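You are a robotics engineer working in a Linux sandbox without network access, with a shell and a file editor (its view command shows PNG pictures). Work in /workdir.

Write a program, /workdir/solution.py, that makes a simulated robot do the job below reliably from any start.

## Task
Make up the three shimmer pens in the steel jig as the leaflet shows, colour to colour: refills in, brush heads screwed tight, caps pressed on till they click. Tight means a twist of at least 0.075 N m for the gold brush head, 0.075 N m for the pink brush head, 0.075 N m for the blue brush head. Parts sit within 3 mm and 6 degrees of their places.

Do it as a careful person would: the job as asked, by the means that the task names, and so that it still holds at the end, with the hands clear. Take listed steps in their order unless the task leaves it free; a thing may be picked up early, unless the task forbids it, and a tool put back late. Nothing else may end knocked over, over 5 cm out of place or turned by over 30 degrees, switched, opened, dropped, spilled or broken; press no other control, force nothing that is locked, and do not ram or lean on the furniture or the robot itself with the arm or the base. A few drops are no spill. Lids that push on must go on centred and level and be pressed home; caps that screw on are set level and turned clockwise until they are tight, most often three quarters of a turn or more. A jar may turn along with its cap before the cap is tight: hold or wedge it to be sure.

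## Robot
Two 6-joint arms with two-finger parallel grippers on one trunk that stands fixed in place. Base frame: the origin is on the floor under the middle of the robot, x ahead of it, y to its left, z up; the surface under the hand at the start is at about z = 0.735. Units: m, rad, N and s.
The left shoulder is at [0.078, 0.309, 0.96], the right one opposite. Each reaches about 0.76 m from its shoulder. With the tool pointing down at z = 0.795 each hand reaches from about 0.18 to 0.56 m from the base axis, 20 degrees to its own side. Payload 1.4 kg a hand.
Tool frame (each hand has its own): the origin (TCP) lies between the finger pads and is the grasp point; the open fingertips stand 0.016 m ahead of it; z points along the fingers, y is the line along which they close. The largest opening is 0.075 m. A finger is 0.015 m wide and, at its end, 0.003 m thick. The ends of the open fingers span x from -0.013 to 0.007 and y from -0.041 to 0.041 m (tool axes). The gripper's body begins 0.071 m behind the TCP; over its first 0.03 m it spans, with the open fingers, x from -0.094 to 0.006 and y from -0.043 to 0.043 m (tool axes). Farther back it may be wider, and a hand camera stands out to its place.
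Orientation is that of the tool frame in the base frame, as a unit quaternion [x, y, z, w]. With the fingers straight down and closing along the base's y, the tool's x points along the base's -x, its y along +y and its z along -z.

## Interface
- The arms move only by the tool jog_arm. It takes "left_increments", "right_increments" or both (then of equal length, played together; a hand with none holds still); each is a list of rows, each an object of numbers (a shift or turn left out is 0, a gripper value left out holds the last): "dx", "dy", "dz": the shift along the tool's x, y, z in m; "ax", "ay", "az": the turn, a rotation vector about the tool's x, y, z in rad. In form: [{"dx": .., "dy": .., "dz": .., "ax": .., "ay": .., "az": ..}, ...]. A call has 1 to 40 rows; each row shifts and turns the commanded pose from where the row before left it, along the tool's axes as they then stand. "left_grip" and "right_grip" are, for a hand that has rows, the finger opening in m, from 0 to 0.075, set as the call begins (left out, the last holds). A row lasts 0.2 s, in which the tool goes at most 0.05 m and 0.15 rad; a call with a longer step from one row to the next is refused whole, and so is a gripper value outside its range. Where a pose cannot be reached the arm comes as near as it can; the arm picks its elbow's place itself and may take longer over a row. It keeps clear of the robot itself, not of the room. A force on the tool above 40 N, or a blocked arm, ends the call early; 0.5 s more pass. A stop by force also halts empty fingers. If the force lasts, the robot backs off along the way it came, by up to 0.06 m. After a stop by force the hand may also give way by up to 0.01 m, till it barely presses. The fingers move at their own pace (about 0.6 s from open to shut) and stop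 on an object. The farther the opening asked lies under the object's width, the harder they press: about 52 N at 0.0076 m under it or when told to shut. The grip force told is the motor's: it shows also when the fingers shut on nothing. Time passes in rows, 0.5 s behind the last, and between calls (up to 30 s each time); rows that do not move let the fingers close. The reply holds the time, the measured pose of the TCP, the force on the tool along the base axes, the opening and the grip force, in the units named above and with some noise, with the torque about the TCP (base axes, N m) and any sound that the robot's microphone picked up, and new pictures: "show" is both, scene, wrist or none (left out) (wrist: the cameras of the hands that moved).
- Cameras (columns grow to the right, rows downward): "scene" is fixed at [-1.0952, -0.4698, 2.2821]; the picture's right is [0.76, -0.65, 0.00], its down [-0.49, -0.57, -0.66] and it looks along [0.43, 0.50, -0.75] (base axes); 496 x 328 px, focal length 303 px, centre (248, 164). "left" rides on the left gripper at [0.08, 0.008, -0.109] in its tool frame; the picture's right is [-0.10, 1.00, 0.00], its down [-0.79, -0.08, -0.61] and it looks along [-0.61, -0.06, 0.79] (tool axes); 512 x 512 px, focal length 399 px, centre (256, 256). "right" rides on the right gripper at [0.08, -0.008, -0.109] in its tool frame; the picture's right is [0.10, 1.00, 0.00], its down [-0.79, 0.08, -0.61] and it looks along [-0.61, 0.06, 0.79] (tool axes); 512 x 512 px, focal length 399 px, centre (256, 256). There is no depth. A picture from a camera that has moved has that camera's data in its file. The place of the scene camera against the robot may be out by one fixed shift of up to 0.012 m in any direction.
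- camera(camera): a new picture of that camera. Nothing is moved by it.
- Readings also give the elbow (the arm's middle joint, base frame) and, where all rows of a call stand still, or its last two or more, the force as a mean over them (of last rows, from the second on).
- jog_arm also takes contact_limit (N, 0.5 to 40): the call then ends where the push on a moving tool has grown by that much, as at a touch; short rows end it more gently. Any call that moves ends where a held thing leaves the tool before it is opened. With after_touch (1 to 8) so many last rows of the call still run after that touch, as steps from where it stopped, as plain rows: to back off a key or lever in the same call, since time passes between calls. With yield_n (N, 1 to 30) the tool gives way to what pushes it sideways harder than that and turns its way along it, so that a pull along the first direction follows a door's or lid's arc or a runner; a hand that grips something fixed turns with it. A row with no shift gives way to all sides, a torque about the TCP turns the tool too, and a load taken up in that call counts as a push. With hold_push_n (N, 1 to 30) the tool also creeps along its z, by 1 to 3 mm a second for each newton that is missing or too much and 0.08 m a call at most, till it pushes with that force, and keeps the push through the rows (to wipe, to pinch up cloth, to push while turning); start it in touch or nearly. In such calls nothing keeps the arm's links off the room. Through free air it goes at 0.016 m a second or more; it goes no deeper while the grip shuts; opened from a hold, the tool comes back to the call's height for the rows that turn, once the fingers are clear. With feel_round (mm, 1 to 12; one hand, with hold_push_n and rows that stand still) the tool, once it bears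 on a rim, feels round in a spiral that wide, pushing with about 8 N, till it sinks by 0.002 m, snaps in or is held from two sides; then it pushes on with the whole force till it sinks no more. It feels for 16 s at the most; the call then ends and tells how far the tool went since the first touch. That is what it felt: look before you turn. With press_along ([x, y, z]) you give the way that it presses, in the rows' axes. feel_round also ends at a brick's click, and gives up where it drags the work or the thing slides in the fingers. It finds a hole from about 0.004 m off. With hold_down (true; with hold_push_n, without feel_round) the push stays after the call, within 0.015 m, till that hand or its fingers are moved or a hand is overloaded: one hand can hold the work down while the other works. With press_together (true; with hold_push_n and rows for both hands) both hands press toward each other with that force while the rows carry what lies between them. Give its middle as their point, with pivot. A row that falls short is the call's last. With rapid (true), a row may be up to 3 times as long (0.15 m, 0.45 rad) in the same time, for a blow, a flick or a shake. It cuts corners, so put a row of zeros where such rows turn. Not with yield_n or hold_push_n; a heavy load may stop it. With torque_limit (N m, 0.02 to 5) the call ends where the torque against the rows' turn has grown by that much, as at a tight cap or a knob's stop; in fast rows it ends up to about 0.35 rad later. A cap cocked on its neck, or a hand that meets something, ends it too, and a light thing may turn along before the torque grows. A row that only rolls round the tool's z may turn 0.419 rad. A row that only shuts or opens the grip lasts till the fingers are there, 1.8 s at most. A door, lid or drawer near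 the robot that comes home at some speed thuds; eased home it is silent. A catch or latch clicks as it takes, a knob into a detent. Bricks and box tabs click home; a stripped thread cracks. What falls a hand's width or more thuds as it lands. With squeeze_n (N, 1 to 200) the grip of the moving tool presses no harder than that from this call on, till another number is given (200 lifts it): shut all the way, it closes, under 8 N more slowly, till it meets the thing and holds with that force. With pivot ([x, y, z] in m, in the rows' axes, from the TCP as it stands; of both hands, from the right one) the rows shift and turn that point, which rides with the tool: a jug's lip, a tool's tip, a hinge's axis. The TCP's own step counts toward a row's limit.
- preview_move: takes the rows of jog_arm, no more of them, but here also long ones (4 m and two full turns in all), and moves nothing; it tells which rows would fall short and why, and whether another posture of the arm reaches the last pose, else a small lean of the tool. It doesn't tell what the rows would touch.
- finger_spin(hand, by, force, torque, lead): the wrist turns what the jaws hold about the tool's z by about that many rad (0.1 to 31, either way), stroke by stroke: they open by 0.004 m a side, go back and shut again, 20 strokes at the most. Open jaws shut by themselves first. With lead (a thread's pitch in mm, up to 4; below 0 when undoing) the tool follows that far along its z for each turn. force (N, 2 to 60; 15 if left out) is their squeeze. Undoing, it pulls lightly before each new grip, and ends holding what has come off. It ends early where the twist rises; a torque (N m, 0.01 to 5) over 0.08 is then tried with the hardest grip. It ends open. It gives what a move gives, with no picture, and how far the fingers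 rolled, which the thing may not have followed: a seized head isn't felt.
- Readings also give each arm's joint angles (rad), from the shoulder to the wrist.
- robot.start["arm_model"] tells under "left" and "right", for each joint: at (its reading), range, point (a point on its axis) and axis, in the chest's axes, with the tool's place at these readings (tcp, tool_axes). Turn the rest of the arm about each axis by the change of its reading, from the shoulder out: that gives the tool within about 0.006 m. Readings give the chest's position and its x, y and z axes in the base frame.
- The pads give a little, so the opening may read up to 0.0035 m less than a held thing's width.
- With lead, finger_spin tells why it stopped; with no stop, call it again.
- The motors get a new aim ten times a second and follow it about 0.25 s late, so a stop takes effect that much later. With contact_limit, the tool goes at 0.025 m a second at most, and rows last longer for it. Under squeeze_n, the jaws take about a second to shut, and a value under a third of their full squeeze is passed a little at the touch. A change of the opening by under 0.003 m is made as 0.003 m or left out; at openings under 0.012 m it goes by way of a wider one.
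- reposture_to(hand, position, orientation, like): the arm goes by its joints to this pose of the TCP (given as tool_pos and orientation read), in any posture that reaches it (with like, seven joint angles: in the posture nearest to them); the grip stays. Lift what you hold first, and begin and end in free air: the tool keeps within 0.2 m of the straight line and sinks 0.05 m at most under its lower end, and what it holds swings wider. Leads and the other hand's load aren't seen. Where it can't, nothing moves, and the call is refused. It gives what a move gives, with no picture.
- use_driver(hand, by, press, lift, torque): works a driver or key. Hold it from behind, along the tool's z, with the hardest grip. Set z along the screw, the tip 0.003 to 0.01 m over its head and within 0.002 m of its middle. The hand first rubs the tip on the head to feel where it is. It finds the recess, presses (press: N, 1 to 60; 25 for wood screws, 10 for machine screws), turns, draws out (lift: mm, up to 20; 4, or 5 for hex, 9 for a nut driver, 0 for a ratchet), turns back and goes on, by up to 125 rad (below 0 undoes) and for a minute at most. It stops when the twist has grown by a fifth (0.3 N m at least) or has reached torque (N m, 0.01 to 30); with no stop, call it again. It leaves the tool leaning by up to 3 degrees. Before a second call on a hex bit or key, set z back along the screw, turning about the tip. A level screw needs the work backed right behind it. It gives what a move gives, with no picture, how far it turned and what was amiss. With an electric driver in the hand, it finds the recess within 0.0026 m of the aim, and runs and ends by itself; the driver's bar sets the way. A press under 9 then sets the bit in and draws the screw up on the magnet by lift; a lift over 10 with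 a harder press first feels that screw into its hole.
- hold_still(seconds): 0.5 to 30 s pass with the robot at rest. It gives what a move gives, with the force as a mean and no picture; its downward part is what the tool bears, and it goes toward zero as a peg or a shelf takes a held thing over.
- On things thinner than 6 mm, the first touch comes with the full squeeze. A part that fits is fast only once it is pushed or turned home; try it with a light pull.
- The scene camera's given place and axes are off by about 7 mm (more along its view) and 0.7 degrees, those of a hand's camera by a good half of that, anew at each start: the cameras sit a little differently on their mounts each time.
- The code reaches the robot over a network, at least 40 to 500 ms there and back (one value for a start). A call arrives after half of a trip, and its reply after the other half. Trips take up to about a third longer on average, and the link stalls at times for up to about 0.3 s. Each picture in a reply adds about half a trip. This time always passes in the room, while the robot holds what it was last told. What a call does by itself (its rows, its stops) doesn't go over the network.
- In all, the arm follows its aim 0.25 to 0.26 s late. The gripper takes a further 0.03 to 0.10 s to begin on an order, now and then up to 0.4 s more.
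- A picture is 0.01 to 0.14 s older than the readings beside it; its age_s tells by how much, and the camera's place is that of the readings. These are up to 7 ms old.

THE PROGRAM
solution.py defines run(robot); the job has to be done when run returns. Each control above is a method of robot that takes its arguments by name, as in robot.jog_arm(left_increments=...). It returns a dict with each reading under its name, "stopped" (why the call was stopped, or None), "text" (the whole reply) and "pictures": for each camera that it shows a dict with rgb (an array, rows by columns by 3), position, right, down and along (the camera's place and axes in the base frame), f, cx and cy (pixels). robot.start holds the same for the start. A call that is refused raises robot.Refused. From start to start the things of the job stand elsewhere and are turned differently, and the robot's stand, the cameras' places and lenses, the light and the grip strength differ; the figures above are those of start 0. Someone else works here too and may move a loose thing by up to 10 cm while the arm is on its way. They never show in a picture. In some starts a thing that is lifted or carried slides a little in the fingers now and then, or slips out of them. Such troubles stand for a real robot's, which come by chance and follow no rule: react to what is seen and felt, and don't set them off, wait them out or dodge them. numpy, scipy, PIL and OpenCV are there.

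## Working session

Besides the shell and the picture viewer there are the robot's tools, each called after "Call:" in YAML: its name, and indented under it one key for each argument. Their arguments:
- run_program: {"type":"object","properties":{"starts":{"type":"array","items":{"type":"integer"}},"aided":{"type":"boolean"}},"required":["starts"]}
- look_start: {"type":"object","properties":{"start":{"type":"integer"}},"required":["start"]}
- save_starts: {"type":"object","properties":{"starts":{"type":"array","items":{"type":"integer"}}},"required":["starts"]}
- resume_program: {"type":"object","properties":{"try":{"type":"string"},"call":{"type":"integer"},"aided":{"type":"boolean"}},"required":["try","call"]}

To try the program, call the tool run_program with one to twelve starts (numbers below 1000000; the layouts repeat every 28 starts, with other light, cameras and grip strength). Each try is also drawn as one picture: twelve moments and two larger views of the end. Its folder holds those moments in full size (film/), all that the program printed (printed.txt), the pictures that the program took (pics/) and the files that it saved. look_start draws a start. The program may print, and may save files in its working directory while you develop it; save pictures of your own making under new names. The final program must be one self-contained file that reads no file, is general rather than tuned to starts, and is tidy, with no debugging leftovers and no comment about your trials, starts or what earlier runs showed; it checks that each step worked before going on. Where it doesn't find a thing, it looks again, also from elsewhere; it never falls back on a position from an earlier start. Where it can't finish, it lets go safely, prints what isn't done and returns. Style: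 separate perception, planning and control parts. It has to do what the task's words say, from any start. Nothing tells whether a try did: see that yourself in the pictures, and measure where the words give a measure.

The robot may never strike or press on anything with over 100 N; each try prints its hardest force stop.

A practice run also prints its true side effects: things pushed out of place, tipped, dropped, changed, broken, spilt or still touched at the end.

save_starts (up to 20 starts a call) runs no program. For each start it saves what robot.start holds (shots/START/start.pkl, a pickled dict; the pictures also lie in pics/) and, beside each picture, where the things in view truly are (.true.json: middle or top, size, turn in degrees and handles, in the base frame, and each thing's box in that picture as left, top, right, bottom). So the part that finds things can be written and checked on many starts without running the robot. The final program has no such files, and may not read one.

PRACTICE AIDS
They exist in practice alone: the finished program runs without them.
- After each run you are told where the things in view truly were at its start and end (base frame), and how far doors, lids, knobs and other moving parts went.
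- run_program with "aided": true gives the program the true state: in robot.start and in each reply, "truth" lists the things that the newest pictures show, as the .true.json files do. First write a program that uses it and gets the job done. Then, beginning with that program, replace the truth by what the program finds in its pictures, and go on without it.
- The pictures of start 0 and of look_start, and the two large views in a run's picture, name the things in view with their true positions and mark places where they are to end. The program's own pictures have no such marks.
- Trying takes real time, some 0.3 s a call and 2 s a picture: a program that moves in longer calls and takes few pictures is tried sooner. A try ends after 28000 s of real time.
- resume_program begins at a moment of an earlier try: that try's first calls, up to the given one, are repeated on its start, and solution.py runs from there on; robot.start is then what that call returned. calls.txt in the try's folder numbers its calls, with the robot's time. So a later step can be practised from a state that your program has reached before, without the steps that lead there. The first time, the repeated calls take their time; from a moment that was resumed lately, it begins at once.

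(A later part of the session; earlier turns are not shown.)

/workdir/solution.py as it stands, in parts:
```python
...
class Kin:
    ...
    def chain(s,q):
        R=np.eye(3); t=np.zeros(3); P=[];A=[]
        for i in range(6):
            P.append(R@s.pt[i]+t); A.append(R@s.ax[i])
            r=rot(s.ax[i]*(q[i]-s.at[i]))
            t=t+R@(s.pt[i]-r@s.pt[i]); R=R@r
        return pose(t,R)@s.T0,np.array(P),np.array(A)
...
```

View /tmp/m.png

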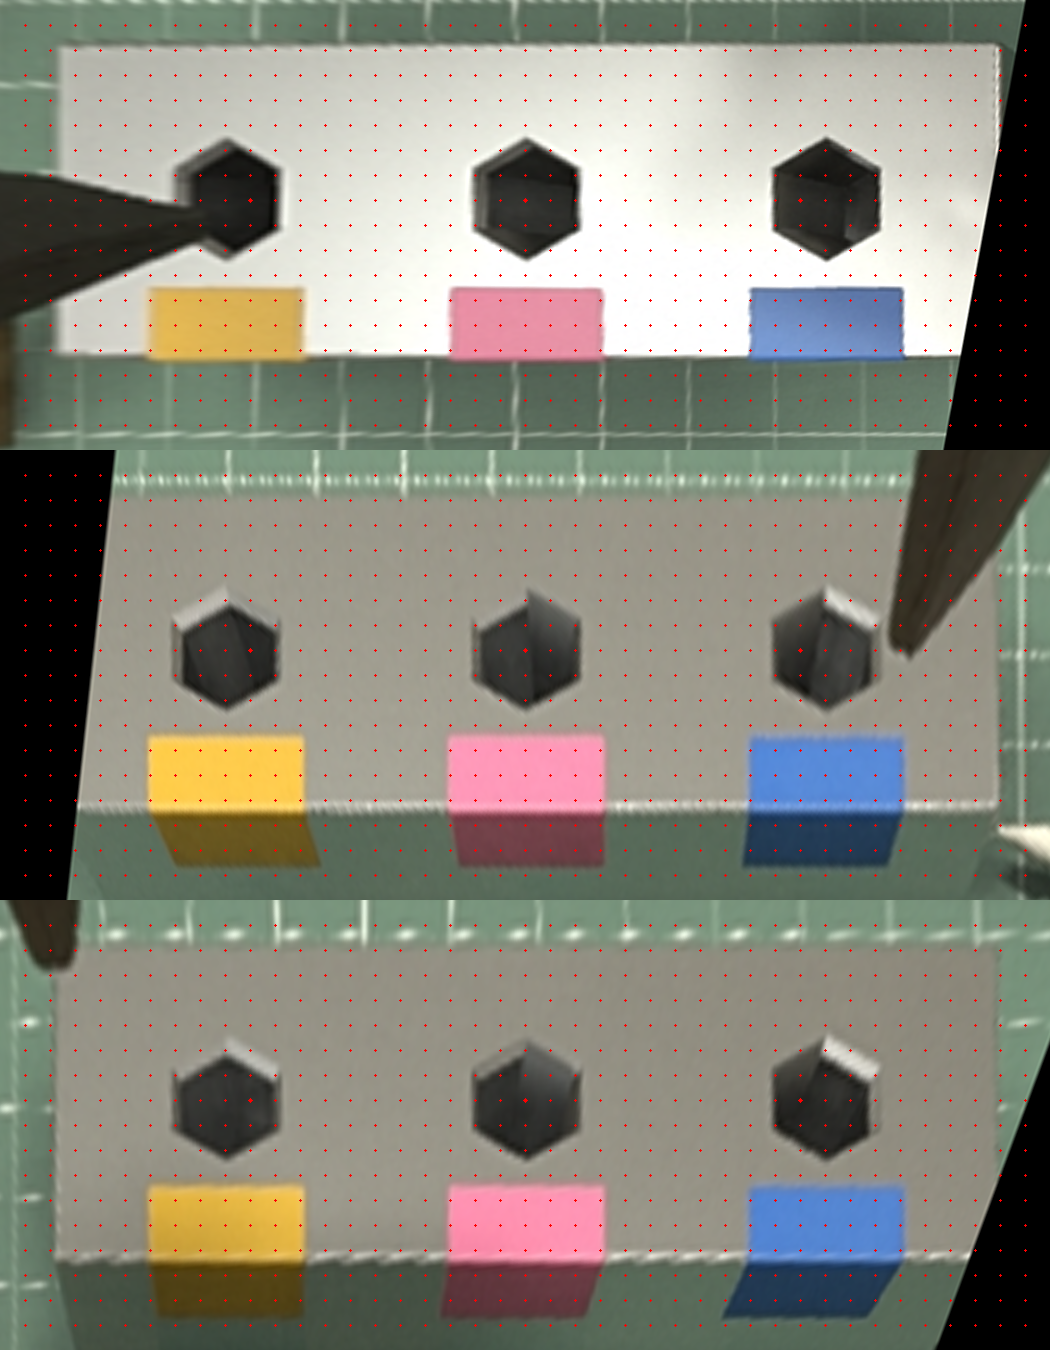

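View /tmp/m2.png

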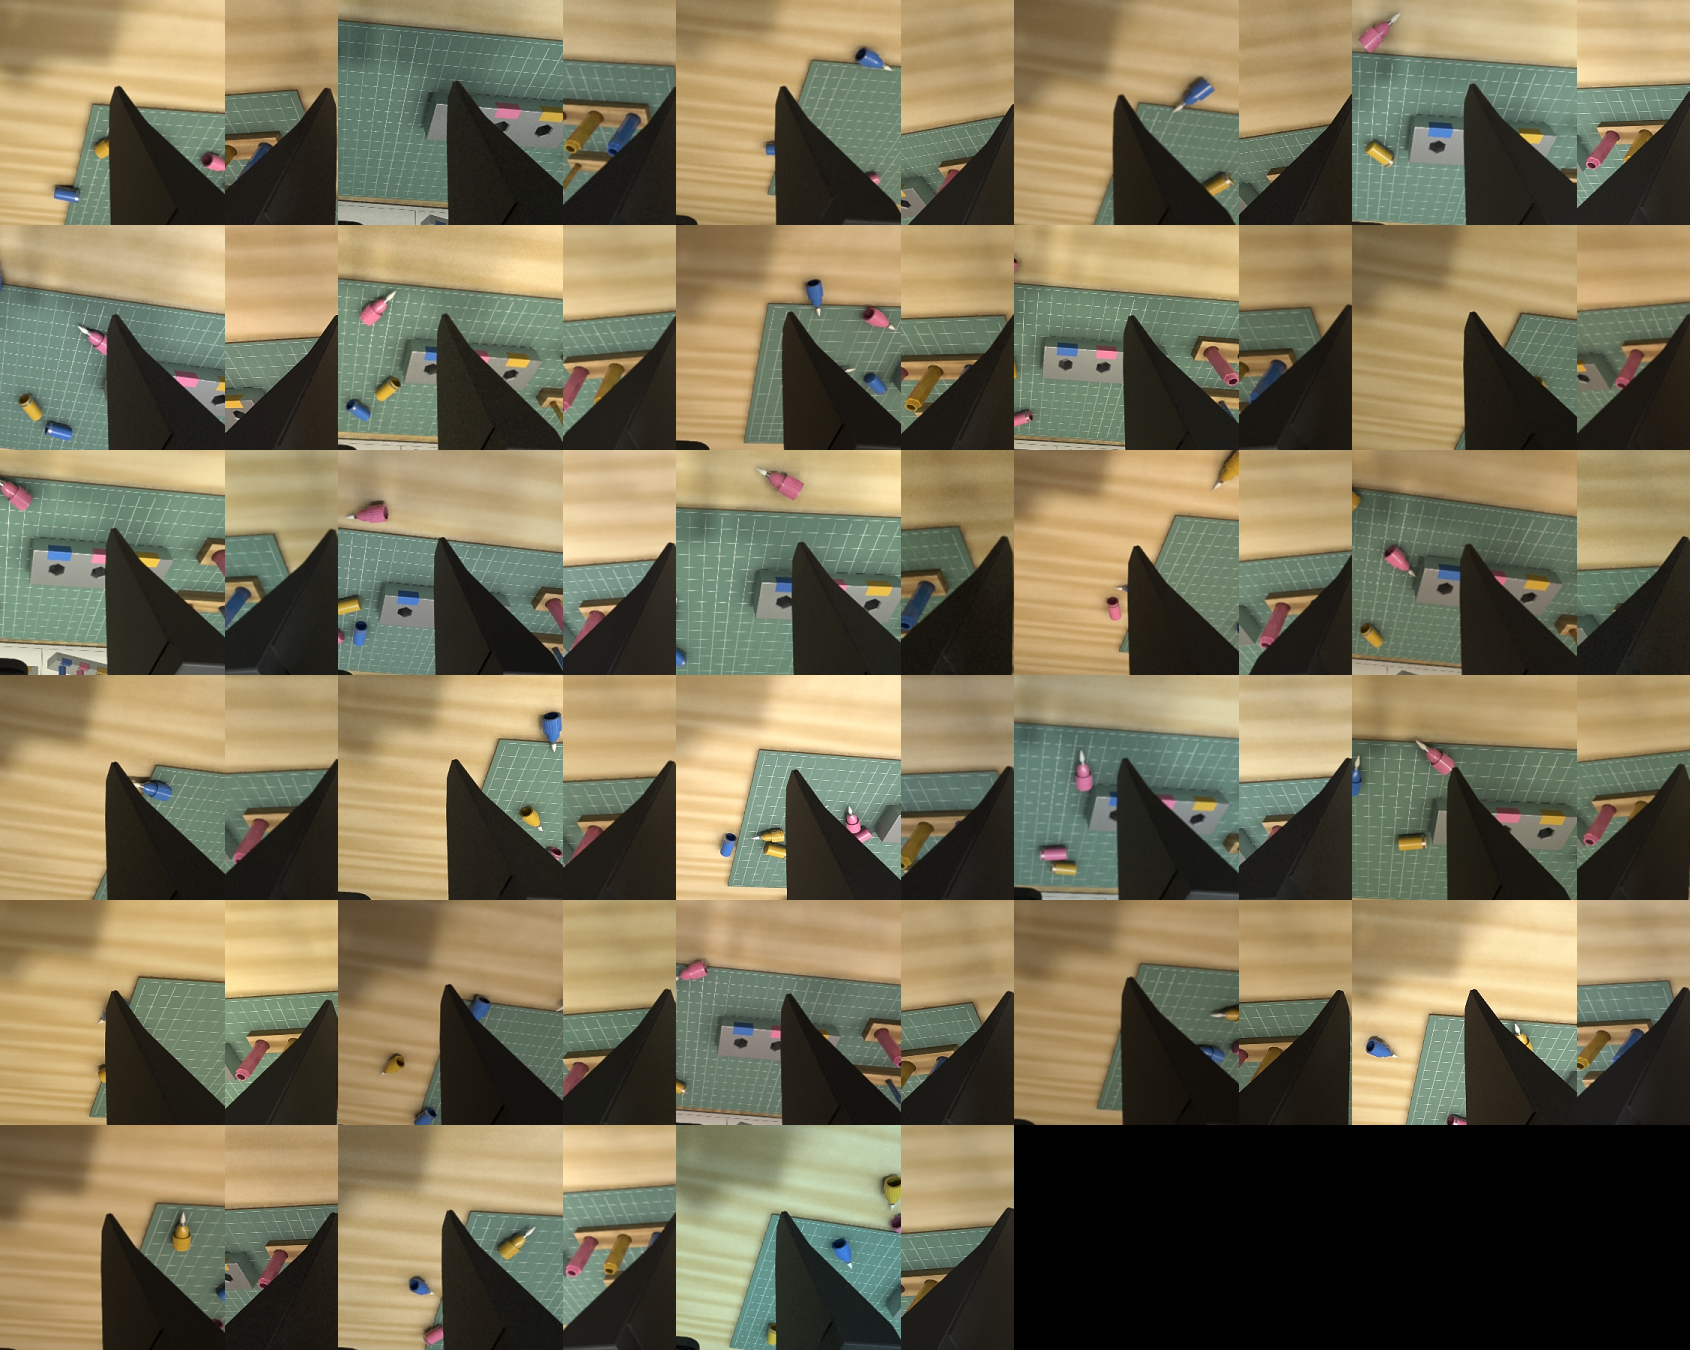

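```bash
cd /workdir
mkdir -p dev/src; cat > dev/build.sh <<'E'
#!/bin/bash
cd /workdir
python3 - "$@" <<'P'
import sys,glob
parts=[open(f).read().strip('\n') for f in sorted(glob.glob('dev/src/*.py'))]
open('dev/lib.py','w').write('\n\n\n'.join(parts)+'\n')
parts+=[open(f).read().strip('\n') for f in sys.argv[1:]]
open('solution.py','w').write('\n\n\n'.join(parts)+'\n')
P
python3 -m py_compile solution.py
E
chmod +x dev/build.sh
cat > dev/src/01_geometry.py <<'E'
"""Make up three shimmer pens in the steel jig: barrels, refills, brush heads, caps.

The arms' own readings are too coarse for this work, so every hand picture is located on the
cutting mat's grid. The "world" frame below is that of the grid, laid as near to the base frame
as it goes. Poses are 4 x 4 matrices; a part's frame has its origin in the middle of its lower
end and its z along its axis. Units: m, rad, N, s.
"""
from dataclasses import dataclass

import cv2
import numpy as np
from scipy.spatial import ConvexHull, cKDTree
from scipy.spatial.transform import Rotation


# ======================================================================================
# Geometry
# ======================================================================================

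X, Y, Z = np.eye(3)
DEG = np.pi / 180


def unit(v):
    return v / (np.linalg.norm(v, axis=-1, keepdims=True) + 1e-12)


def wrap(angle, period=2 * np.pi):
    return (angle + period / 2) % period - period / 2


def heading(angle):
    return np.array([np.cos(angle), np.sin(angle), 0.0])


def azimuth(v):
    return np.arctan2(v[1], v[0])


def rot(vector):
    return cv2.Rodrigues(np.asarray(vector, float))[0]


def rotvec(matrix):
    return Rotation.from_matrix(matrix).as_rotvec()


def pose(position=(0, 0, 0), rotation=np.eye(3)):
    T = np.eye(4)
    T[:3, :3], T[:3, 3] = rotation, position
    return T


def inv(T):
    return pose(-T[:3, :3].T @ T[:3, 3], T[:3, :3].T)


def apply(T, points):
    return np.asarray(points) @ T[:3, :3].T + T[:3, 3]


def from_twist(twist):
    return pose(twist[:3], rot(twist[3:]))


def to_twist(T):
    return np.r_[T[:3, 3], rotvec(T[:3, :3])]


def shifted(T, shift):
    return pose(T[:3, 3] + shift, T[:3, :3])


def turned(T, vector, about):
    """T turned by a rotation vector about a point."""
    R = rot(vector)
    return pose(about + R @ (T[:3, 3] - about), R @ T[:3, :3])


def swing(a, b):
    """The least rotation vector that turns direction a into direction b."""
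    normal = np.cross(a, b)
    return unit(normal) * np.arctan2(np.linalg.norm(normal), a @ b)


def blend(A, B, share):
    turn = rotvec(A[:3, :3].T @ B[:3, :3])
    return pose(A[:3, 3] + share * (B[:3, 3] - A[:3, 3]), A[:3, :3] @ rot(share * turn))


def axis_pose(origin, axis):
    return pose(origin, rot(swing(Z, unit(axis))))


def tool_axes(bearing, lean):
    """Fingers closing level and leaning from straight down toward a bearing.

    A positive lean takes the hand camera under the fingers, a negative one over them.
    """
    return rot(bearing * Z) @ rot(-lean * Y) @ np.diag([-1.0, 1.0, -1.0])


class Piece:
    """A convex piece of a thing, with the paint that it shows."""

    def __init__(self, points, paint=None):
        self.points = np.asarray(points, float)
        self.paint = paint
        self.planes = np.unique(ConvexHull(self.points).equations.round(6), axis=0)

    def distance(self, points):
        """A lower bound of each point's distance, below zero inside."""
        return (points @ self.planes[:, :3].T + self.planes[:, 3]).max(axis=-1)

    def hides(self, eye, points, grow=0.0):
        """Which points lie in or behind the piece, seen from the eye."""
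        start = self.planes[:, :3] @ eye + self.planes[:, 3] - grow
        rate = (points - eye) @ self.planes[:, :3].T
        share = -start / np.where(np.abs(rate) < 1e-12, 1e-12, rate)
        enter = np.where(rate < 0, share, 0.0).max(axis=1)
        leave = np.where(rate >= 0, share, 1.0).min(axis=1)
        return enter < np.minimum(leave, 1.0)


def box(xs, ys, zs, paint=None):
    return Piece([(x, y, z) for x in xs for y in ys for z in zs], paint)


def lathe(profile, paint=None, sides=32):
    """A piece turned about z from (height, radius) pairs."""
    angles = np.arange(sides) * 2 * np.pi / sides
    return Piece([r * heading(a) + z * Z for z, r in profile for a in angles], paint)
E
cat > dev/src/02_things.py <<'E'
# ======================================================================================
# What the things and the hands look like
# ======================================================================================

COLOURS = ("gold", "pink", "blue")
GRID_PITCH = 0.02
DESK_Z = 0.735
MAT_Z = 0.741
MAT_DEPTH, MAT_WIDTH = 0.33, 0.68
JIG_HEIGHT = 0.03
JIG_HALF = (0.032, 0.095)
SOCKET_PITCH = 0.06
SOCKET_DEPTH = 0.025
TAG_X, TAG_HALF_WIDTH = (-0.0323, -0.0173), 0.0155
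NECK_LENGTH = 0.008
COLLAR_LENGTH = 0.022


@dataclass
class Kind:
    """One kind of part. 'body' paint is the pen's own colour."""
    name: str
    length: float
    radius: float
    profile: list
    sides: int = 32

    def __post_init__(self):
        self.pieces = [lathe(rings, paint, self.sides if i == 0 else 32)
                       for i, (paint, rings) in enumerate(self.profile)]
        self.heights = np.arange(0.001, self.length, 0.002)
        rings = np.array([ring for _, rings in self.profile for ring in rings])
        self.radii = np.interp(self.heights, rings[:, 0], rings[:, 1])
        ends = [rings[-1][0] for _, rings in self.profile]
        self.paints = np.array([self.profile[i][0] for i in np.searchsorted(ends, self.heights)])


BARREL = Kind("barrel", 0.085, 0.009, [
    ("body", [(0.0, 0.0104), (0.077, 0.0104)]),
    ("body", [(0.077, 0.0073), (0.085, 0.0072)])], sides=6)
REFILL = Kind("refill", 0.085, 0.0048, [
    ("body", [(0.0, 0.0048), (0.073, 0.0048)]),
    ("white", [(0.073, 0.0048), (0.085, 0.0048)])])
HEAD = Kind("brush head", 0.0575, 0.011, [
    ("body", [(0.0, 0.0104), (0.002, 0.0109), (0.0205, 0.0109), (0.022, 0.0099)]),
    ("body", [(0.022, 0.0077), (0.030, 0.0077), (0.0345, 0.006), (0.038, 0.0038)]),
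    ("metal", [(0.038, 0.0028), (0.043, 0.0028)]),
    ("white", [(0.043, 0.0027), (0.048, 0.003), (0.0575, 0.0004)])])
CAP = Kind("cap", 0.043, 0.0105, [
    ("body", [(0.0, 0.0105), (0.002, 0.0105)]),
    ("metal", [(0.002, 0.0107), (0.006, 0.0107)]),
    ("body", [(0.006, 0.0105), (0.041, 0.0105), (0.043, 0.009)])])

JIG_BLOCK = box((-JIG_HALF[0], JIG_HALF[0]), (-JIG_HALF[1], JIG_HALF[1]), (-JIG_HEIGHT, 0.0))

# Hand, in the tool frame. A finger's y is measured outward from its pad.
FINGER_PIECES = [
    [(0.0065, y, z) for y, z in ((0, 0.016), (0.003, 0.016), (0, -0.014), (0.0076, -0.014))]
    + [(x, y, z) for x, z, t in ((-0.004, 0.016, 0.003), (-0.031, -0.014, 0.0076)) for y in (0, t)],
    [(x, y, z) for z, back, t in ((-0.014, -0.031, 0.0076), (-0.034, -0.05, 0.016))
     for x in (0.0065, back) for y in (0, t)],
    [(x, y, z) for z, back, t in ((-0.034, -0.05, 0.016), (-0.052, -0.094, 0.024),
                                  (-0.07, -0.094, 0.024))
     for x in (0.0065, back) for y in (0, t)]]
FINGERS = {sign: [Piece(np.array(points) * (1, sign, 1)) for points in FINGER_PIECES]
           for sign in (-1, 1)}
HAND_BODY = [box((-0.094, 0.0065), (-0.05, 0.05), (-0.095, -0.062)),
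             box((-0.08, -0.01), (-0.033, 0.033), (-0.2, -0.095)),
             box((-0.01, 0.07), (-0.014, 0.014), (-0.128, -0.114)),
             box((0.062, 0.11), (-0.027, 0.027), (-0.14, -0.095))]
# Edges of a finger that its own camera sees against the background, each from end to end.
FINGER_EDGES = np.array([
    [(0.0064, 0.0240, -0.0552), (0.0062, 0.0076, -0.0140)],
    [(0.0062, 0.0076, -0.0140), (0.0060, 0.0026, 0.0150)],
    [(0.0060, 0.0026, 0.0160), (0.0060, 0.0000, 0.0160)],
    [(-0.0030, 0.0000, 0.0150), (-0.0169, 0.0000, 0.0000)],
    [(-0.0169, 0.0000, 0.0000), (-0.0400, 0.0015, -0.0260)]])


def hand_solids(tool, opening):
    """The hand's convex pieces, each with its pose."""
    solids = [(piece, tool) for piece in HAND_BODY]
    for sign, pieces in FINGERS.items():
        solids += [(piece, tool @ pose(sign * opening / 2 * Y)) for piece in pieces]
    return solids


@dataclass
class Part:
    kind: Kind
    colour: str
    pose: np.ndarray = None

    def __str__(self):
        return f"{self.colour} {self.kind.name}"

    @property
    def axis(self):
        return self.pose[:3, 2]

    def at(self, height):
        return self.pose[:3, 3] + height * self.axis

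    @property
    def middle(self):
        return self.at(self.kind.length / 2)

    def solids(self):
        return [(piece, self.pose) for piece in self.kind.pieces]

    def balls(self):
        """The part as a row of balls: x, y, z, radius."""
        heights, radii = self.kind.heights[1::2], self.kind.radii[1::2]
        inset = np.clip(heights, radii * 0.6, self.kind.length - radii * 0.6)
        return np.c_[self.pose[:3, 3] + inset[:, None] * self.axis, radii]
E
cat > dev/src/03_kinematics.py <<'E'
# ======================================================================================
# Arm models: as the motors read it, and as it truly stands
# ======================================================================================

JOINTS = [0, 1, 3, 4, 5, 6]


class Chain:
    """An arm by its readings: a base yaw, three parallel pitch joints, a wrist yaw and a roll."""

    def __init__(self, model, chest):
        self.rest = np.array(model["at"])[JOINTS]
        self.limits = np.array(model["range"])[JOINTS]
        self.points = np.array(model["point"])[JOINTS] + chest
        self.axes = unit(np.array(model["axis"])[JOINTS])
        axes = Rotation.from_matrix(np.array(model["tool_axes"]).T).as_matrix()
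        self.rest_tool = pose(np.array(model["tcp"]) + chest, axes)
        yaw, roll = self.axes[4:]
        self.wrist = self.points[5] + roll * ((self.points[4] - self.points[5]) @ roll)
        self.wrist_in_tool = apply(inv(self.rest_tool), self.wrist)
        self.outward = np.cross(self.axes[1], Z)
        self.upper = self._planar(self.points[2] - self.points[1])
        self.fore = self._planar(self.points[3] - self.points[2])
        self.yaw_terms = self.axes[1] @ roll, self.axes[1] @ np.cross(yaw, roll)

    def _planar(self, v):
        return complex(v[2], v @ self.outward)

    def frames(self, q):
        """The tool's pose, and a point and the direction of each joint's axis."""
        R, t, points, axes = np.eye(3), np.zeros(3), [], []
        for point, axis, turn in zip(self.points, self.axes, q - self.rest):
            points.append(R @ point + t)
            axes.append(R @ axis)
            R = R @ rot(axis * turn)
            t = points[-1] - R @ point
        return pose(t, R) @ self.rest_tool, np.array(points), np.array(axes)

    def forward(self, q):
        return self.frames(q)[0]

    def jacobian(self, q, point=(0, 0, 0)):
        """Of a point given in the tool frame: three rows of shift, three of turn."""
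        tool, points, axes = self.frames(q)
        return np.vstack([np.cross(axes, apply(tool, point) - points).T, axes.T])

    def inverse(self, tool):
        """The elbow-up joint angles for a tool pose, or None out of reach."""
        pitch_axis, yaw_axis, roll_axis = self.axes[1], self.axes[4], self.axes[5]
        wrist = apply(tool, self.wrist_in_tool) - self.points[0]
        base = wrap(azimuth(wrist) - azimuth(self.outward))
        back = rot(-base * Z)
        R = back @ tool[:3, :3] @ self.rest_tool[:3, :3].T
        v = R @ roll_axis
        a, b = self.yaw_terms
        yaw = np.arcsin(np.clip(pitch_axis @ v / np.hypot(a, b) * np.sign(b), -1, 1)) - np.arctan(a / b)
        yawed = rot(yaw * yaw_axis)
        pitch = np.angle(self._planar(v) / self._planar(yawed @ roll_axis))
        pitched = rot(pitch * pitch_axis)
        w = yawed.T @ pitched.T @ R @ yaw_axis
        roll = np.arctan2(np.cross(yaw_axis, w) @ roll_axis, yaw_axis @ w)
        reach = self._planar(back @ wrist + self.points[0] - self.points[1]
                             - pitched @ (self.wrist - self.points[3]))
        cosine = (abs(reach) ** 2 - abs(self.upper) ** 2 - abs(self.fore) ** 2) / (
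            2 * abs(self.upper) * abs(self.fore))
        if abs(cosine) >= 1:
            return None
        elbow = np.arccos(cosine) - np.angle(self.fore / self.upper)
        shoulder = np.angle(reach / (self.upper + self.fore * np.exp(1j * elbow)))
        q = self.rest + [base * self.axes[0][2], shoulder, elbow, pitch - shoulder - elbow, yaw, roll]
        q[[3, 5]] = wrap(q[[3, 5]])
        return q

    def room(self, q):
        """The least angle left to a joint's end, a stretched elbow or a wrist turned square."""
        bend = q[2] - self.rest[2] + np.angle(self.fore / self.upper)
        ends = np.minimum(q - self.limits[:, 0], self.limits[:, 1] - q)
        return min(ends.min(), (bend - 0.2) / 2, ends[4] - 0.3)


class Calibration:
    """Where a tool truly is in the world for given joint readings, learnt from pictures.

    The unknowns: the pose of the arm's base, six joint offsets and the give of two wrist joints
    under the hand's weight.
    """
    SPREAD = np.r_[0.02, 0.02, 0.006, 0.012, 0.015, 0.02, 0.015, 0.015, 0.015, 0.06, 0.06, 0.06,
                   0.003, 0.003]
    USUAL = np.r_[np.zeros(12), 0.007, 0.007]
    BACKLASH = np.array([0.0021, 0.0, 0.0, 0.0023, 0.0026, 0.0012])
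    HAND_WEIGHT, HAND_MIDDLE = 12.0, np.array([-0.04, 0.0, -0.115])

    def __init__(self, chain):
        self.chain = chain
        self.values = self.USUAL.copy()
        self.sightings = []
        self.last_miss = None

    def _terms(self, q, play):
        """The joints' turn by backlash, and the weight's torque on them."""
        torque = -self.HAND_WEIGHT * self.chain.jacobian(q, self.HAND_MIDDLE)[2]
        return self.BACKLASH * np.clip(torque / 0.15 - play, -1, 1), torque

    def _model(self, q, slack, torque):
        """The modelled tool pose and its derivatives by the unknowns."""
        true = q + slack + self.values[6:12]
        true[3:5] += self.values[12:] * torque[3:5]
        tool, points, axes = self.chain.frames(true)
        foot = self.chain.points[0]
        base = shifted(turned(np.eye(4), self.values[3:6], foot), self.values[:3])
        joints = np.vstack([np.cross(axes, tool[:3, 3] - points).T, axes.T])
        tilt = np.vstack([np.cross(np.eye(3), tool[:3, 3] - foot).T, np.eye(3)])
        return base @ tool, np.hstack([np.eye(6)[:, :3], tilt, joints, joints[:, 3:5] * torque[3:5]])

    def tool(self, q, play=0.0):
        tool = self._model(q, *self._terms(q, play))[0]
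        if self.last_miss is None:
            return tool
        where, miss = self.last_miss
        return tool @ from_twist(miss * np.exp(-np.sum((q - where) ** 2) / 0.35 ** 2))

    def joints(self, tool, play=0.0):
        """The joint readings at which the tool truly has this pose, or None."""
        q = self.chain.inverse(shifted(tool, -self.values[:3]))
        if q is None:
            q = self.chain.inverse(shifted(tool, -0.04 * unit((tool[:3, 3] - self.chain.points[0]) * (1, 1, 0))))
        for _ in range(3):
            if q is None:
                break
            q = self.chain.inverse(tool @ inv(self.tool(q, play)) @ self.chain.forward(q))
        return q

    def learn(self, q, play, tool, weight=1.0):
        """Take in that the tool was seen at this pose."""
        terms = self._terms(q, play)
        near = [s for s in self.sightings if np.abs(s[0] - q).max() < 0.08]
        if len(near) >= 2:
            self.sightings = [s for s in self.sightings if s is not near[0]]
        self.sightings.append((q.copy(), terms, tool.copy(), weight))
        noise = np.r_[[0.0006] * 3, [0.002] * 3]
        for _ in range(4 if len(self.sightings) < 6 else 1):
            rows, misses = [np.diag(1 / self.SPREAD)], [(self.USUAL - self.values) / self.SPREAD]
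            for at, their_terms, seen, trust in self.sightings:
                model, derivatives = self._model(at, *their_terms)
                miss = np.r_[(seen - model)[:3, 3], rotvec(seen[:3, :3] @ model[:3, :3].T)] / noise
                if len(self.sightings) >= 6:
                    trust = trust / np.sqrt(1 + miss @ miss / 30)
                rows.append(trust * derivatives / noise[:, None])
                misses.append(trust * miss)
            self.values += np.linalg.lstsq(np.vstack(rows), np.concatenate(misses), rcond=None)[0]
        self.last_miss = q.copy(), to_twist(inv(self._model(q, *terms)[0]) @ tool)

    def move_world(self, shift):
        """Count the grid's cells from another crossing."""
        self.values[:3] += shift
        self.sightings = [(q, terms, shifted(tool, shift), w) for q, terms, tool, w in self.sightings]
E
cat > dev/src/04_perception.py <<'E'
# ======================================================================================
# Perception
# ======================================================================================

MAT_RGB = np.array([95.0, 125.0, 105.0])


def sample(image, uv):
    """Bilinear values at picture points; a pixel's middle is at +0.5."""
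    flat = np.asarray(uv, np.float32).reshape(-1, 2) - 0.5
    padded = np.vstack([flat, np.zeros((-len(flat) % 512, 2), np.float32)]).reshape(-1, 512, 2)
    values = cv2.remap(image, padded[..., 0], padded[..., 1], cv2.INTER_LINEAR,
                       borderMode=cv2.BORDER_REPLICATE)
    return values.reshape((-1,) + image.shape[2:])[:len(flat)].reshape(uv.shape[:-1] + image.shape[2:])


def ramp(value, low, high):
    return np.clip((value - low) / (high - low), 0, 1)


def paint_likeness(rgb, paint):
    """From 0 to 1: how much white-balanced colours look like a paint."""
    r, g, b = np.moveaxis(rgb, -1, 0)
    top = rgb.max(axis=-1) + 6
    if paint == "blue":
        like = ramp((b - r) / top, 0.18, 0.36) * ramp((b - g) / top, 0.03, 0.14)
    elif paint == "pink":
        like = ramp((r - g) / top, 0.14, 0.27) * ramp((b - g) / top, -0.12, -0.01)
    elif paint == "gold":
        like = ramp((g - b) / top, 0.33, 0.46) * ramp((r - g) / top, -0.08, 0.03)
    else:
        like = ramp((top - 6 - rgb.min(axis=-1)) / top, 0.24, 0.14) * ramp(top, 60, 95)
    return like * ramp(top, 22, 40)


def picture_pose(picture):
    axes = np.column_stack([picture["right"], picture["down"], picture["along"]])
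    return pose(picture["position"], Rotation.from_matrix(axes).as_matrix())


class View:
    """One hand picture with the camera's true pose in the world."""

    def __init__(self, picture, camera):
        self.rgb = picture["rgb"].astype(np.float32)
        self.focal = picture["f"]
        self.centre = np.array([picture["cx"], picture["cy"]])
        self.size = np.array(self.rgb.shape[1::-1])
        self.camera = camera
        self.hands = []
        self.on_grid = False
        self._maps = {}

    @property
    def eye(self):
        return self.camera[:3, 3]

    def project(self, points):
        local = (points - self.eye) @ self.camera[:3, :3]
        return local[..., :2] / np.maximum(local[..., 2:], 1e-3) * self.focal + self.centre

    def own_rays(self, uv):
        return np.c_[(uv - self.centre) / self.focal, np.ones(len(uv))]

    def on_plane(self, uv, z):
        rays = self.own_rays(uv) @ self.camera[:3, :3].T
        return self.eye + rays * ((z - self.eye[2]) / np.minimum(rays[:, 2:], -1e-6))

    def within(self, uv, margin=2):
        return ((uv > margin) & (uv < self.size - margin)).all(axis=-1)

    def paint_map(self, paint):
        if paint not in self._maps:
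            like = paint_likeness(cv2.GaussianBlur(self.rgb, (0, 0), 0.7), paint)
            self._maps[paint] = like.astype(np.float32)
        return self._maps[paint]

    def open_map(self):
        """1 where no hand is in the way."""
        if "open" not in self._maps:
            mask = np.ones(self.size[::-1], np.uint8)
            for piece, where in self.hands:
                points = apply(where, piece.points)
                if ((points - self.eye) @ self.camera[:3, 2]).min() > 0.01:
                    cv2.fillConvexPoly(mask, cv2.convexHull(self.project(points).astype(np.int32)), 0)
            mask[[0, -1]] = mask[:, [0, -1]] = 0
            self._maps["open"] = cv2.erode(mask, np.ones((5, 5), np.uint8)).astype(np.float32)
        return self._maps["open"]


# ---- the camera's pose from the mat's grid ----

def grid_ridges(rgb):
    """Points on thin bright lines over green, their normals, and the green beside them."""
    grey = cv2.GaussianBlur(rgb.mean(axis=2), (0, 0), 1.1)
    gx, gy = cv2.Sobel(grey, -1, 1, 0, ksize=1) / 2, cv2.Sobel(grey, -1, 0, 1, ksize=1) / 2
    xx, yy = cv2.Sobel(grey, -1, 2, 0, ksize=1), cv2.Sobel(grey, -1, 0, 2, ksize=1)
    xy = cv2.Sobel(gx, -1, 0, 1, ksize=1) / 2
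    root = np.hypot(xx - yy, 2 * xy)
    across, along = (xx + yy - root) / 2, (xx + yy + root) / 2
    ridge = (across < -1.0) & (np.abs(along) < -0.5 * across)
    ridge[:4] = ridge[-4:] = ridge[:, :4] = ridge[:, -4:] = False
    v, u = np.nonzero(ridge)
    if len(u) < 100:
        return None
    angle = np.arctan2(*[cv2.GaussianBlur(c * ridge, (0, 0), 2.2)[v, u] for c in (-2 * xy, yy - xx)]) / 2
    normal = np.c_[np.cos(angle), np.sin(angle)]
    offset = normal * (-(gx[v, u] * normal[:, 0] + gy[v, u] * normal[:, 1]) / across[v, u])[:, None]
    uv = np.c_[u, v] + 0.5 + offset
    smooth = cv2.GaussianBlur(rgb, (0, 0), 0.9)
    sides = sample(smooth, np.array([uv + 3.5 * normal, uv - 3.5 * normal]))
    r, g, b = np.moveaxis(sides, -1, 0)
    level = sides.mean(axis=2)
    keep = (((g > 1.05 * r + 2) & (g > 0.85 * b) & (g > 30)).all(axis=0) & (np.abs(offset) <= 0.55).all(axis=1)
            & (np.abs(level[0] - level[1]) < 0.8 * (grey[v, u] - level.mean(axis=0)) + 2))
    uv, normal, green = uv[keep], normal[keep], sides.mean(axis=0)[keep]
    if len(uv) < 100:
        return None
    i, j = cKDTree(uv).query_pairs(16, output_type="ndarray").T
    alike = np.abs((normal[i] * normal[j]).sum(axis=1)) > 0.93
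    i, j = np.r_[i[alike], j[alike]], np.r_[j[alike], i[alike]]
    dx, dy = (uv[j] - uv[i]).T
    for width in (2.2, 0.9):
        inside = np.abs(dx * normal[i, 0] + dy * normal[i, 1]) < width
        n, sx, sy, xx, yy, xy = [np.bincount(i, inside * term, len(uv))
                                 for term in (1.0, dx, dy, dx * dx, dy * dy, dx * dy)]
        xx, yy, xy = xx - sx * sx / (n + 1), yy - sy * sy / (n + 1), xy - sx * sy / (n + 1)
        angle = np.arctan2(2 * xy, xx - yy) / 2
        normal = np.c_[-np.sin(angle), np.cos(angle)]
    long = xx + yy > 300
    return uv[long], normal[long], green[long]


def weighted_step(jacobian, residual, weight, damping):
    weighted = (jacobian * weight[:, None]).T
    information = weighted @ jacobian + damping
    return -np.linalg.solve(information, weighted @ residual), information


def locate_on_grid(view):
    """The camera pose nearest to the view's own that fits the grid, how sure it is (m), and the
    mat's colour; or None."""
    found = grid_ridges(view.rgb)
    if found is None or len(found[0]) < 200:
        return None
    uv, normal, green = found
    rays = view.own_rays(uv)
    planes = unit(np.cross(rays, np.c_[-normal[:, 1], normal[:, 0], np.zeros(len(uv))]))
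    R, eye = view.camera[:3, :3], view.eye.copy()
    for scale in (0.2, 0.12, 0.08, 0.05, 0.03, 0.02, 0.015, 0.015):
        world = planes @ R.T
        runs = (np.abs(world[:, 1]) < np.abs(world[:, 0])).astype(int)
        miss = world[np.arange(len(runs)), runs]
        step, _ = weighted_step(np.cross(world, np.eye(3)[runs]), miss,
                                (1 + (miss / scale) ** 2) ** -2, 0.03 * np.eye(3))
        R = rot(step) @ R
    keep = (np.abs(miss) < 0.05) & (rays @ R[2] < -0.15)
    rays, runs, green = rays[keep], runs[keep], green[keep]
    if np.bincount(runs, minlength=2).min() < 40:
        return None
    crossed, index, lines = 1 - runs, np.arange(len(runs)), np.eye(3)[runs]
    world = unit(rays @ R.T)
    slope, weight = world[index, crossed] / -world[:, 2], world[:, 2] ** 4
    heights = eye[2] - MAT_Z + np.arange(-0.025, 0.025, 0.0007)
    waves = np.array([np.exp(2j * np.pi / GRID_PITCH * np.outer(heights, slope[own])) @ weight[own]
                      / weight[own].sum() for own in (crossed == 0, crossed == 1)])
    best = np.abs(waves).sum(axis=0).argmax()
    eye = np.r_[-np.angle(waves[:, best]) * GRID_PITCH / (2 * np.pi), heights[best] + MAT_Z]
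    for scale in (4, 3, 2, 1.5, 1, 0.7, 0.5, 0.4, 0.4, 0.4):
        world = rays @ R.T
        to_line = world * ((MAT_Z - eye[2]) / world[:, 2:])
        to_line[index, crossed] -= wrap((eye + to_line)[index, crossed], GRID_PITCH)
        plane = np.cross(to_line, lines)
        per_pixel = np.linalg.norm((plane @ R)[:, :2], axis=1) / view.focal
        miss = (plane * world).sum(axis=1) / per_pixel
        jacobian = np.c_[np.cross(world, lines), np.cross(world, plane)] / per_pixel[:, None]
        step, information = weighted_step(jacobian, miss, (1 + (miss / scale) ** 2) ** -2, 10 * np.eye(6))
        eye, R = eye + step[:3], rot(step[3:]) @ R
    fits = np.abs(miss) < 0.7
    if min(fits[runs == 0].mean(), fits[runs == 1].mean()) < 0.75:
        return None
    eye[:2] = view.eye[:2] + wrap(eye[:2] - view.eye[:2], GRID_PITCH)
    doubt = np.sqrt(np.trace(np.linalg.inv(information)[:3, :3]))
    return pose(eye, R), doubt, np.median(green[fits], axis=0)


# ---- fitting outlines to edges ----

def find_edges(view, uv, normal, reach, inside):
    """How far along each outward normal the edge of a thing lies, and whether one was found.

    'inside' tells from 0 to 1 how much colours look like the thing.
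    """
    steps = np.arange(-reach - 2.5, reach + 2.6, 0.5)
    tangent = np.c_[-normal[:, 1], normal[:, 0]]
    line = uv[:, None] + steps[:, None] * normal[:, None]
    profile = np.mean([sample(view.rgb, line + k * tangent[:, None]) for k in (-1, 0, 1)], axis=0)
    change = profile[:, 2:] - profile[:, :-2]
    grey = change.mean(axis=2, keepdims=True)
    strength = np.sqrt(grey[..., 0] ** 2 + 1.5 * ((change - grey) ** 2).sum(axis=2))
    like = inside(profile)
    middle, offsets = strength[:, 4:-4], steps[5:-5]
    before = np.maximum(like[:, 1:-9], like[:, :-10])
    after = np.minimum(like[:, 9:-1], like[:, 10:])
    peak = (middle >= strength[:, 3:-5]) & (middle >= strength[:, 5:-3])
    score = peak * np.sqrt(middle) * np.maximum(before - 0.8 * after, 0) * np.exp(-0.5 * (offsets / reach) ** 2)
    best, rows = score.argmax(axis=1), np.arange(len(uv))
    around = np.arange(-2, 3)
    mass = np.maximum(strength[rows[:, None], best[:, None] + 4 + around] - 0.5 * middle[rows, best, None], 0)
    return offsets[best] + 0.5 * (mass @ around) / (mass.sum(axis=1) + 1e-6), score[rows, best] > 0.9


def along_segments(view, starts, ends, spacing):
    """Points spaced evenly in the picture along a chain of segments, with their normals."""
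    span = view.project(ends) - view.project(starts)
    lengths = np.linalg.norm(span, axis=1)
    edges = np.r_[0, np.cumsum(lengths)]
    marks = np.arange(spacing / 2, min(edges[-1], 4000), spacing)
    i = np.searchsorted(edges, marks) - 1
    share = ((marks - edges[i]) / lengths[i])[:, None]
    return starts[i] + share * (ends[i] - starts[i]), unit(span[i] @ [[0, -1], [1, 0]])


def outline(view, piece, where, blockers):
    """Points on a piece's outline that the view can see, with their outward normals."""
    points = apply(where, piece.points)
    hull = points[cv2.convexHull(view.project(points).astype(np.float32), returnPoints=False)[:, 0]]
    points, normals = along_segments(view, hull, np.roll(hull, -1, axis=0), 2.5)
    seen = view.within(view.project(points), 6)
    for other, its_pose, grow in blockers:
        if other is not piece or its_pose is not where:
            local = inv(its_pose)
            seen[seen] = ~other.hides(apply(local, view.eye), apply(local, points[seen]), grow)
    return points[seen], normals[seen]


@dataclass
class Fit:
    pose: np.ndarray
    support: float
    count: int
    doubt: np.ndarray


def fit_pose(marks, start, spread, pivot, reaches):
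    """Move a thing from 'start' till its marks lie on edges in the pictures.

    marks(pose) lists (view, points, normals, inside). 'spread' says how far the thing may shift
    and turn about the pivot, along and about the world's axes, as six figures or a covariance.
    """
    spread = np.asarray(spread, float)
    prior = np.linalg.inv(spread) if spread.ndim == 2 else np.diag(spread ** -2)
    twist, where, information = np.zeros(6), start, prior
    support = count = 0
    for reach in reaches:
        rows, gaps, asked = [], [], 0
        for view, points, normals, inside in marks(where):
            asked += len(points)
            if not len(points):
                continue
            gap, found = find_edges(view, view.project(points), normals, reach, inside)
            local = (points - view.eye) @ view.camera[:3, :3]
            pull = np.c_[normals, -(normals * local[:, :2]).sum(axis=1) / local[:, 2]]
            pull = (pull * view.focal / local[:, 2:]) @ view.camera[:3, :3].T
            rows.append(np.c_[pull, np.cross(points - pivot - twist[:3], pull), np.ones(len(pull))][found])
            gaps.append(gap[found])
        if sum(map(len, gaps)) < 8:
            return Fit(start, 0.0, 0, np.linalg.inv(prior))
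        rows, gaps = np.vstack(rows), np.concatenate(gaps)
        step, full_prior = np.zeros(7), np.diag(np.r_[np.zeros(6), 0.1 ** -2])
        full_prior[:6, :6] = prior
        for scale in (reach, reach / 2, max(reach / 4, 0.5), max(reach / 6, 0.5)):
            weighted = rows.T * (1 + ((gaps - rows @ step) / scale) ** 2) ** -2 / 0.8 ** 2
            information = weighted @ rows + full_prior
            step = np.linalg.solve(information, weighted @ gaps - full_prior @ np.r_[twist, 0])
        twist = twist + step[:6]
        where = shifted(turned(start, twist[3:], pivot), twist[:3])
        count = int((np.abs(gaps - rows @ step) < 1.0).sum())
        support = count / asked
    return Fit(where, support, count, np.linalg.inv(information)[:6, :6])


def fit_part(part, views, spread, blockers=(), reaches=(7, 4, 2.5, 2), pivot=None):
    """Fit a part's outline in some views; blockers are the solids that may hide it."""
    def marks(where):
        own = [(piece, where, -0.0001) for piece in part.kind.pieces]
        others = [(piece, at, 0.0005) for piece, at in blockers]
        for view in views:
            hands = [(piece, at, 0.0) for piece, at in view.hands]
            for piece in part.kind.pieces:
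                if piece.paint != "metal":
                    paint = part.colour if piece.paint == "body" else piece.paint
                    yield (view, *outline(view, piece, where, own + others + hands),
                           lambda rgb, paint=paint: paint_likeness(rgb, paint))
    return fit_pose(marks, part.pose, spread, part.middle if pivot is None else pivot, reaches)


def fit_mount(shots, mount):
    """The camera's pose in the tool frame, from (picture, opening) pairs that show bare fingers."""
    views = [(View(picture, mount), opening) for picture, opening in shots]

    def dark(rgb):
        return ramp(rgb.max(axis=-1), 85, 60)

    def marks(where):
        for view, opening in views:
            for sign in (-1, 1):
                edges = apply(where, (FINGER_EDGES + opening / 2 * Y) * (1, sign, 1))
                for edge in edges:
                    margin = 0.12 * (edge[1] - edge[0])
                    points, normals = along_segments(view, edge[:1] + margin, edge[1:] - margin, 2.0)
                    seen = view.within(view.project(points), 12)
                    yield view, points[seen], -sign * normals[seen], dark
    fit = fit_pose(marks, np.eye(4), [0.004] * 3 + [0.006] * 3, mount[:3, 3], (24, 14, 8, 4, 2.5, 2))
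    return inv(fit.pose) @ mount, fit.support
E
dev/build.sh; cat > dev/t11.py <<'E'
import sys,time,pickle; sys.path.insert(0,'dev')
import lib
from lib import *
np.set_printoptions(precision=4, suppress=True, linewidth=170)
from scipy.optimize import least_squares
cams=pickle.load(open('/tmp/cams.pkl','rb'))
D=pickle.load(open('runs/006_start0/log.pkl','rb'))
for sd in ('left','right'):
    ch=Chain(D['start']['arm_model'][sd],np.array(D['start']['chest position'])); e=0;t=time.time()
    for i in range(300):
        q=np.random.uniform([-1,0,0.5,-1.4,0.3,-2],[1,1.5,2,1.5,2.8,2]); q2=ch.inverse(ch.forward(q)); 
        if np.abs(q-q2).max()<0.1: e=max(e,np.abs(to_twist(inv(ch.forward(q))@ch.forward(q2))).max())
        else: print(q,q2)
    print(e,(time.time()-t)/300)
pic=lambda rgb:dict(rgb=rgb,f=399.1,cx=256.,cy=256.)
dark=lambda rgb: ramp(rgb.max(axis=-1), 85, 60)
for it in range(4):
    Ms=[];dif=[]
    for i,c in enumerate(cams):
        M,sup=fit_mount([(pic(r),w) for w,r in c['pics'] if w>0.025][:6],c['M0']); Ms.append(M)
        d=to_twist(M@inv(c['M0']@from_twist(c['m'])))
        if i!=3: dif.append(d)
        if it==3: print(round(sup,2),np.round(to_twist(inv(c['M0'])@M)*1e3,1),np.round(d*1e3,1))
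    print('mean',np.mean(dif,0)*1e3)
    G=np.mean(dif,0); G[[1,3,5]]=0
    Ms=[inv(from_twist(G))@M for M in Ms]
    E=apply(inv(from_twist(G)),FINGER_EDGES)
    for k in range(len(E)):
        obs=[]
        for c,M in zip(cams,Ms):
            for w,r in c['pics']:
                if w<0.025: continue
                v=View(pic(r),M)
                for sg in (-1,1):
                    e=(E[k]+w/2*Y)*(1,sg,1); m=0.12*(e[1]-e[0]); P,N=along_segments(v,e[:1]+m,e[1:]-m,2.0); uv=v.project(P); ok=v.within(uv,12)
                    if not ok.any(): continue
                    g,f=find_edges(v,uv[ok],-sg*N[ok],3,dark); obs.append((v,w,sg,(uv[ok]-sg*N[ok]*g[:,None])[f]))
        def res(x):
            o=[]
            for v,w,sg,uv in obs:
                a,b=v.project((x.reshape(2,3)+w/2*Y)*(1,sg,1)); d=unit(b-a); o.append((uv-a)@[d[1],-d[0]])
            return np.r_[np.concatenate(o)/0.3,(x-E[k].ravel())/(0.0002 if k!=2 else np.array([1e-5,1e-5,2e-4]*2))]
        o=least_squares(res,E[k].ravel(),loss='soft_l1',x_scale=1e-3); FINGER_EDGES[k]=o.x.reshape(2,3)
        if it==3: print(k,np.median(np.abs(o.fun))*0.3,len(o.fun))
print(np.round(FINGER_EDGES,5).tolist())
E
time python3 dev/t11.py
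```

```text
1.5257170356608452e-05 0.0003722627957661947
3.280389132065409e-05 0.00036037365595499674
mean [ 0.2908  0.1122 -1.3375  0.3881 10.6748  0.8942]
mean [ 0.002   0.1133 -0.0609  0.305  -0.3425  0.9631]
mean [-0.0045  0.1134  0.0337  0.2782  0.2231  0.9463]
0.96 [-0.3  1.6  2.1  0.2 -1.   0.1] [-0.8  1.5  0.8 -1.1  0.8 -0.1]
0.98 [ 4.2 -0.1  2.  -3.4 -0.5  4.6] [-0.3  0.5  0.2 -0.3 -0.6  4.8]
0.98 [ 1.   0.8 -6.8  1.   0.8 -0.5] [ 1.2 -0.4 -0.5 -0.1  0.5 -0.7]
0.96 [-1.7 -6.5  2.   3.1 -2.5  8.1] [ 19.3  26.2 -13.2   0.   -0.2   5.6]
0.99 [ 0.6  0.6 -1.   9.2 -5.2  3. ] [ 0.3  1.2 -0.   0.4 -0.6  5.3]
0.98 [-2.6 -0.5  5.9  3.9  1.3 -1.2] [-0.2 -0.3 -0.6  1.  -1.2 -2.8]
0.94 [-2.9  1.3 -6.8  3.1 -3.9  0.4] [ 0.3 -1.2 -0.2  1.   0.5  1.7]
0.97 [-3.1  0.3  4.5  3.1 -0.8 -2. ] [-0.5 -0.6  0.5  1.   0.5 -1.7]
mean [-0.0063  0.1124  0.0085  0.2692 -0.0158  0.9188]
0 0.0744634307999577 14621
1 0.08479422856316736 5535
2 0.1684013841614154 673
3 0.135719003730443 5055
4 0.12290306165024324 9470
[[[0.00616, 0.02455, -0.05366], [0.00616, 0.00738, -0.01263]], [[0.00591, 0.0076, -0.01258], [0.00602, 0.0024, 0.01639]], [[0.00555, 0.0026, 0.01569], [0.00554, 0.0, 0.01415]], [[-0.00341, 4e-05, 0.01629], [-0.01717, 4e-05, 0.00115]], [[-0.01716, 1e-05, 0.00115], [-0.04053, 0.0016, -0.02469]]]
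real	0m11.880s
user	0m13.966s
sys	0m0.721s
```

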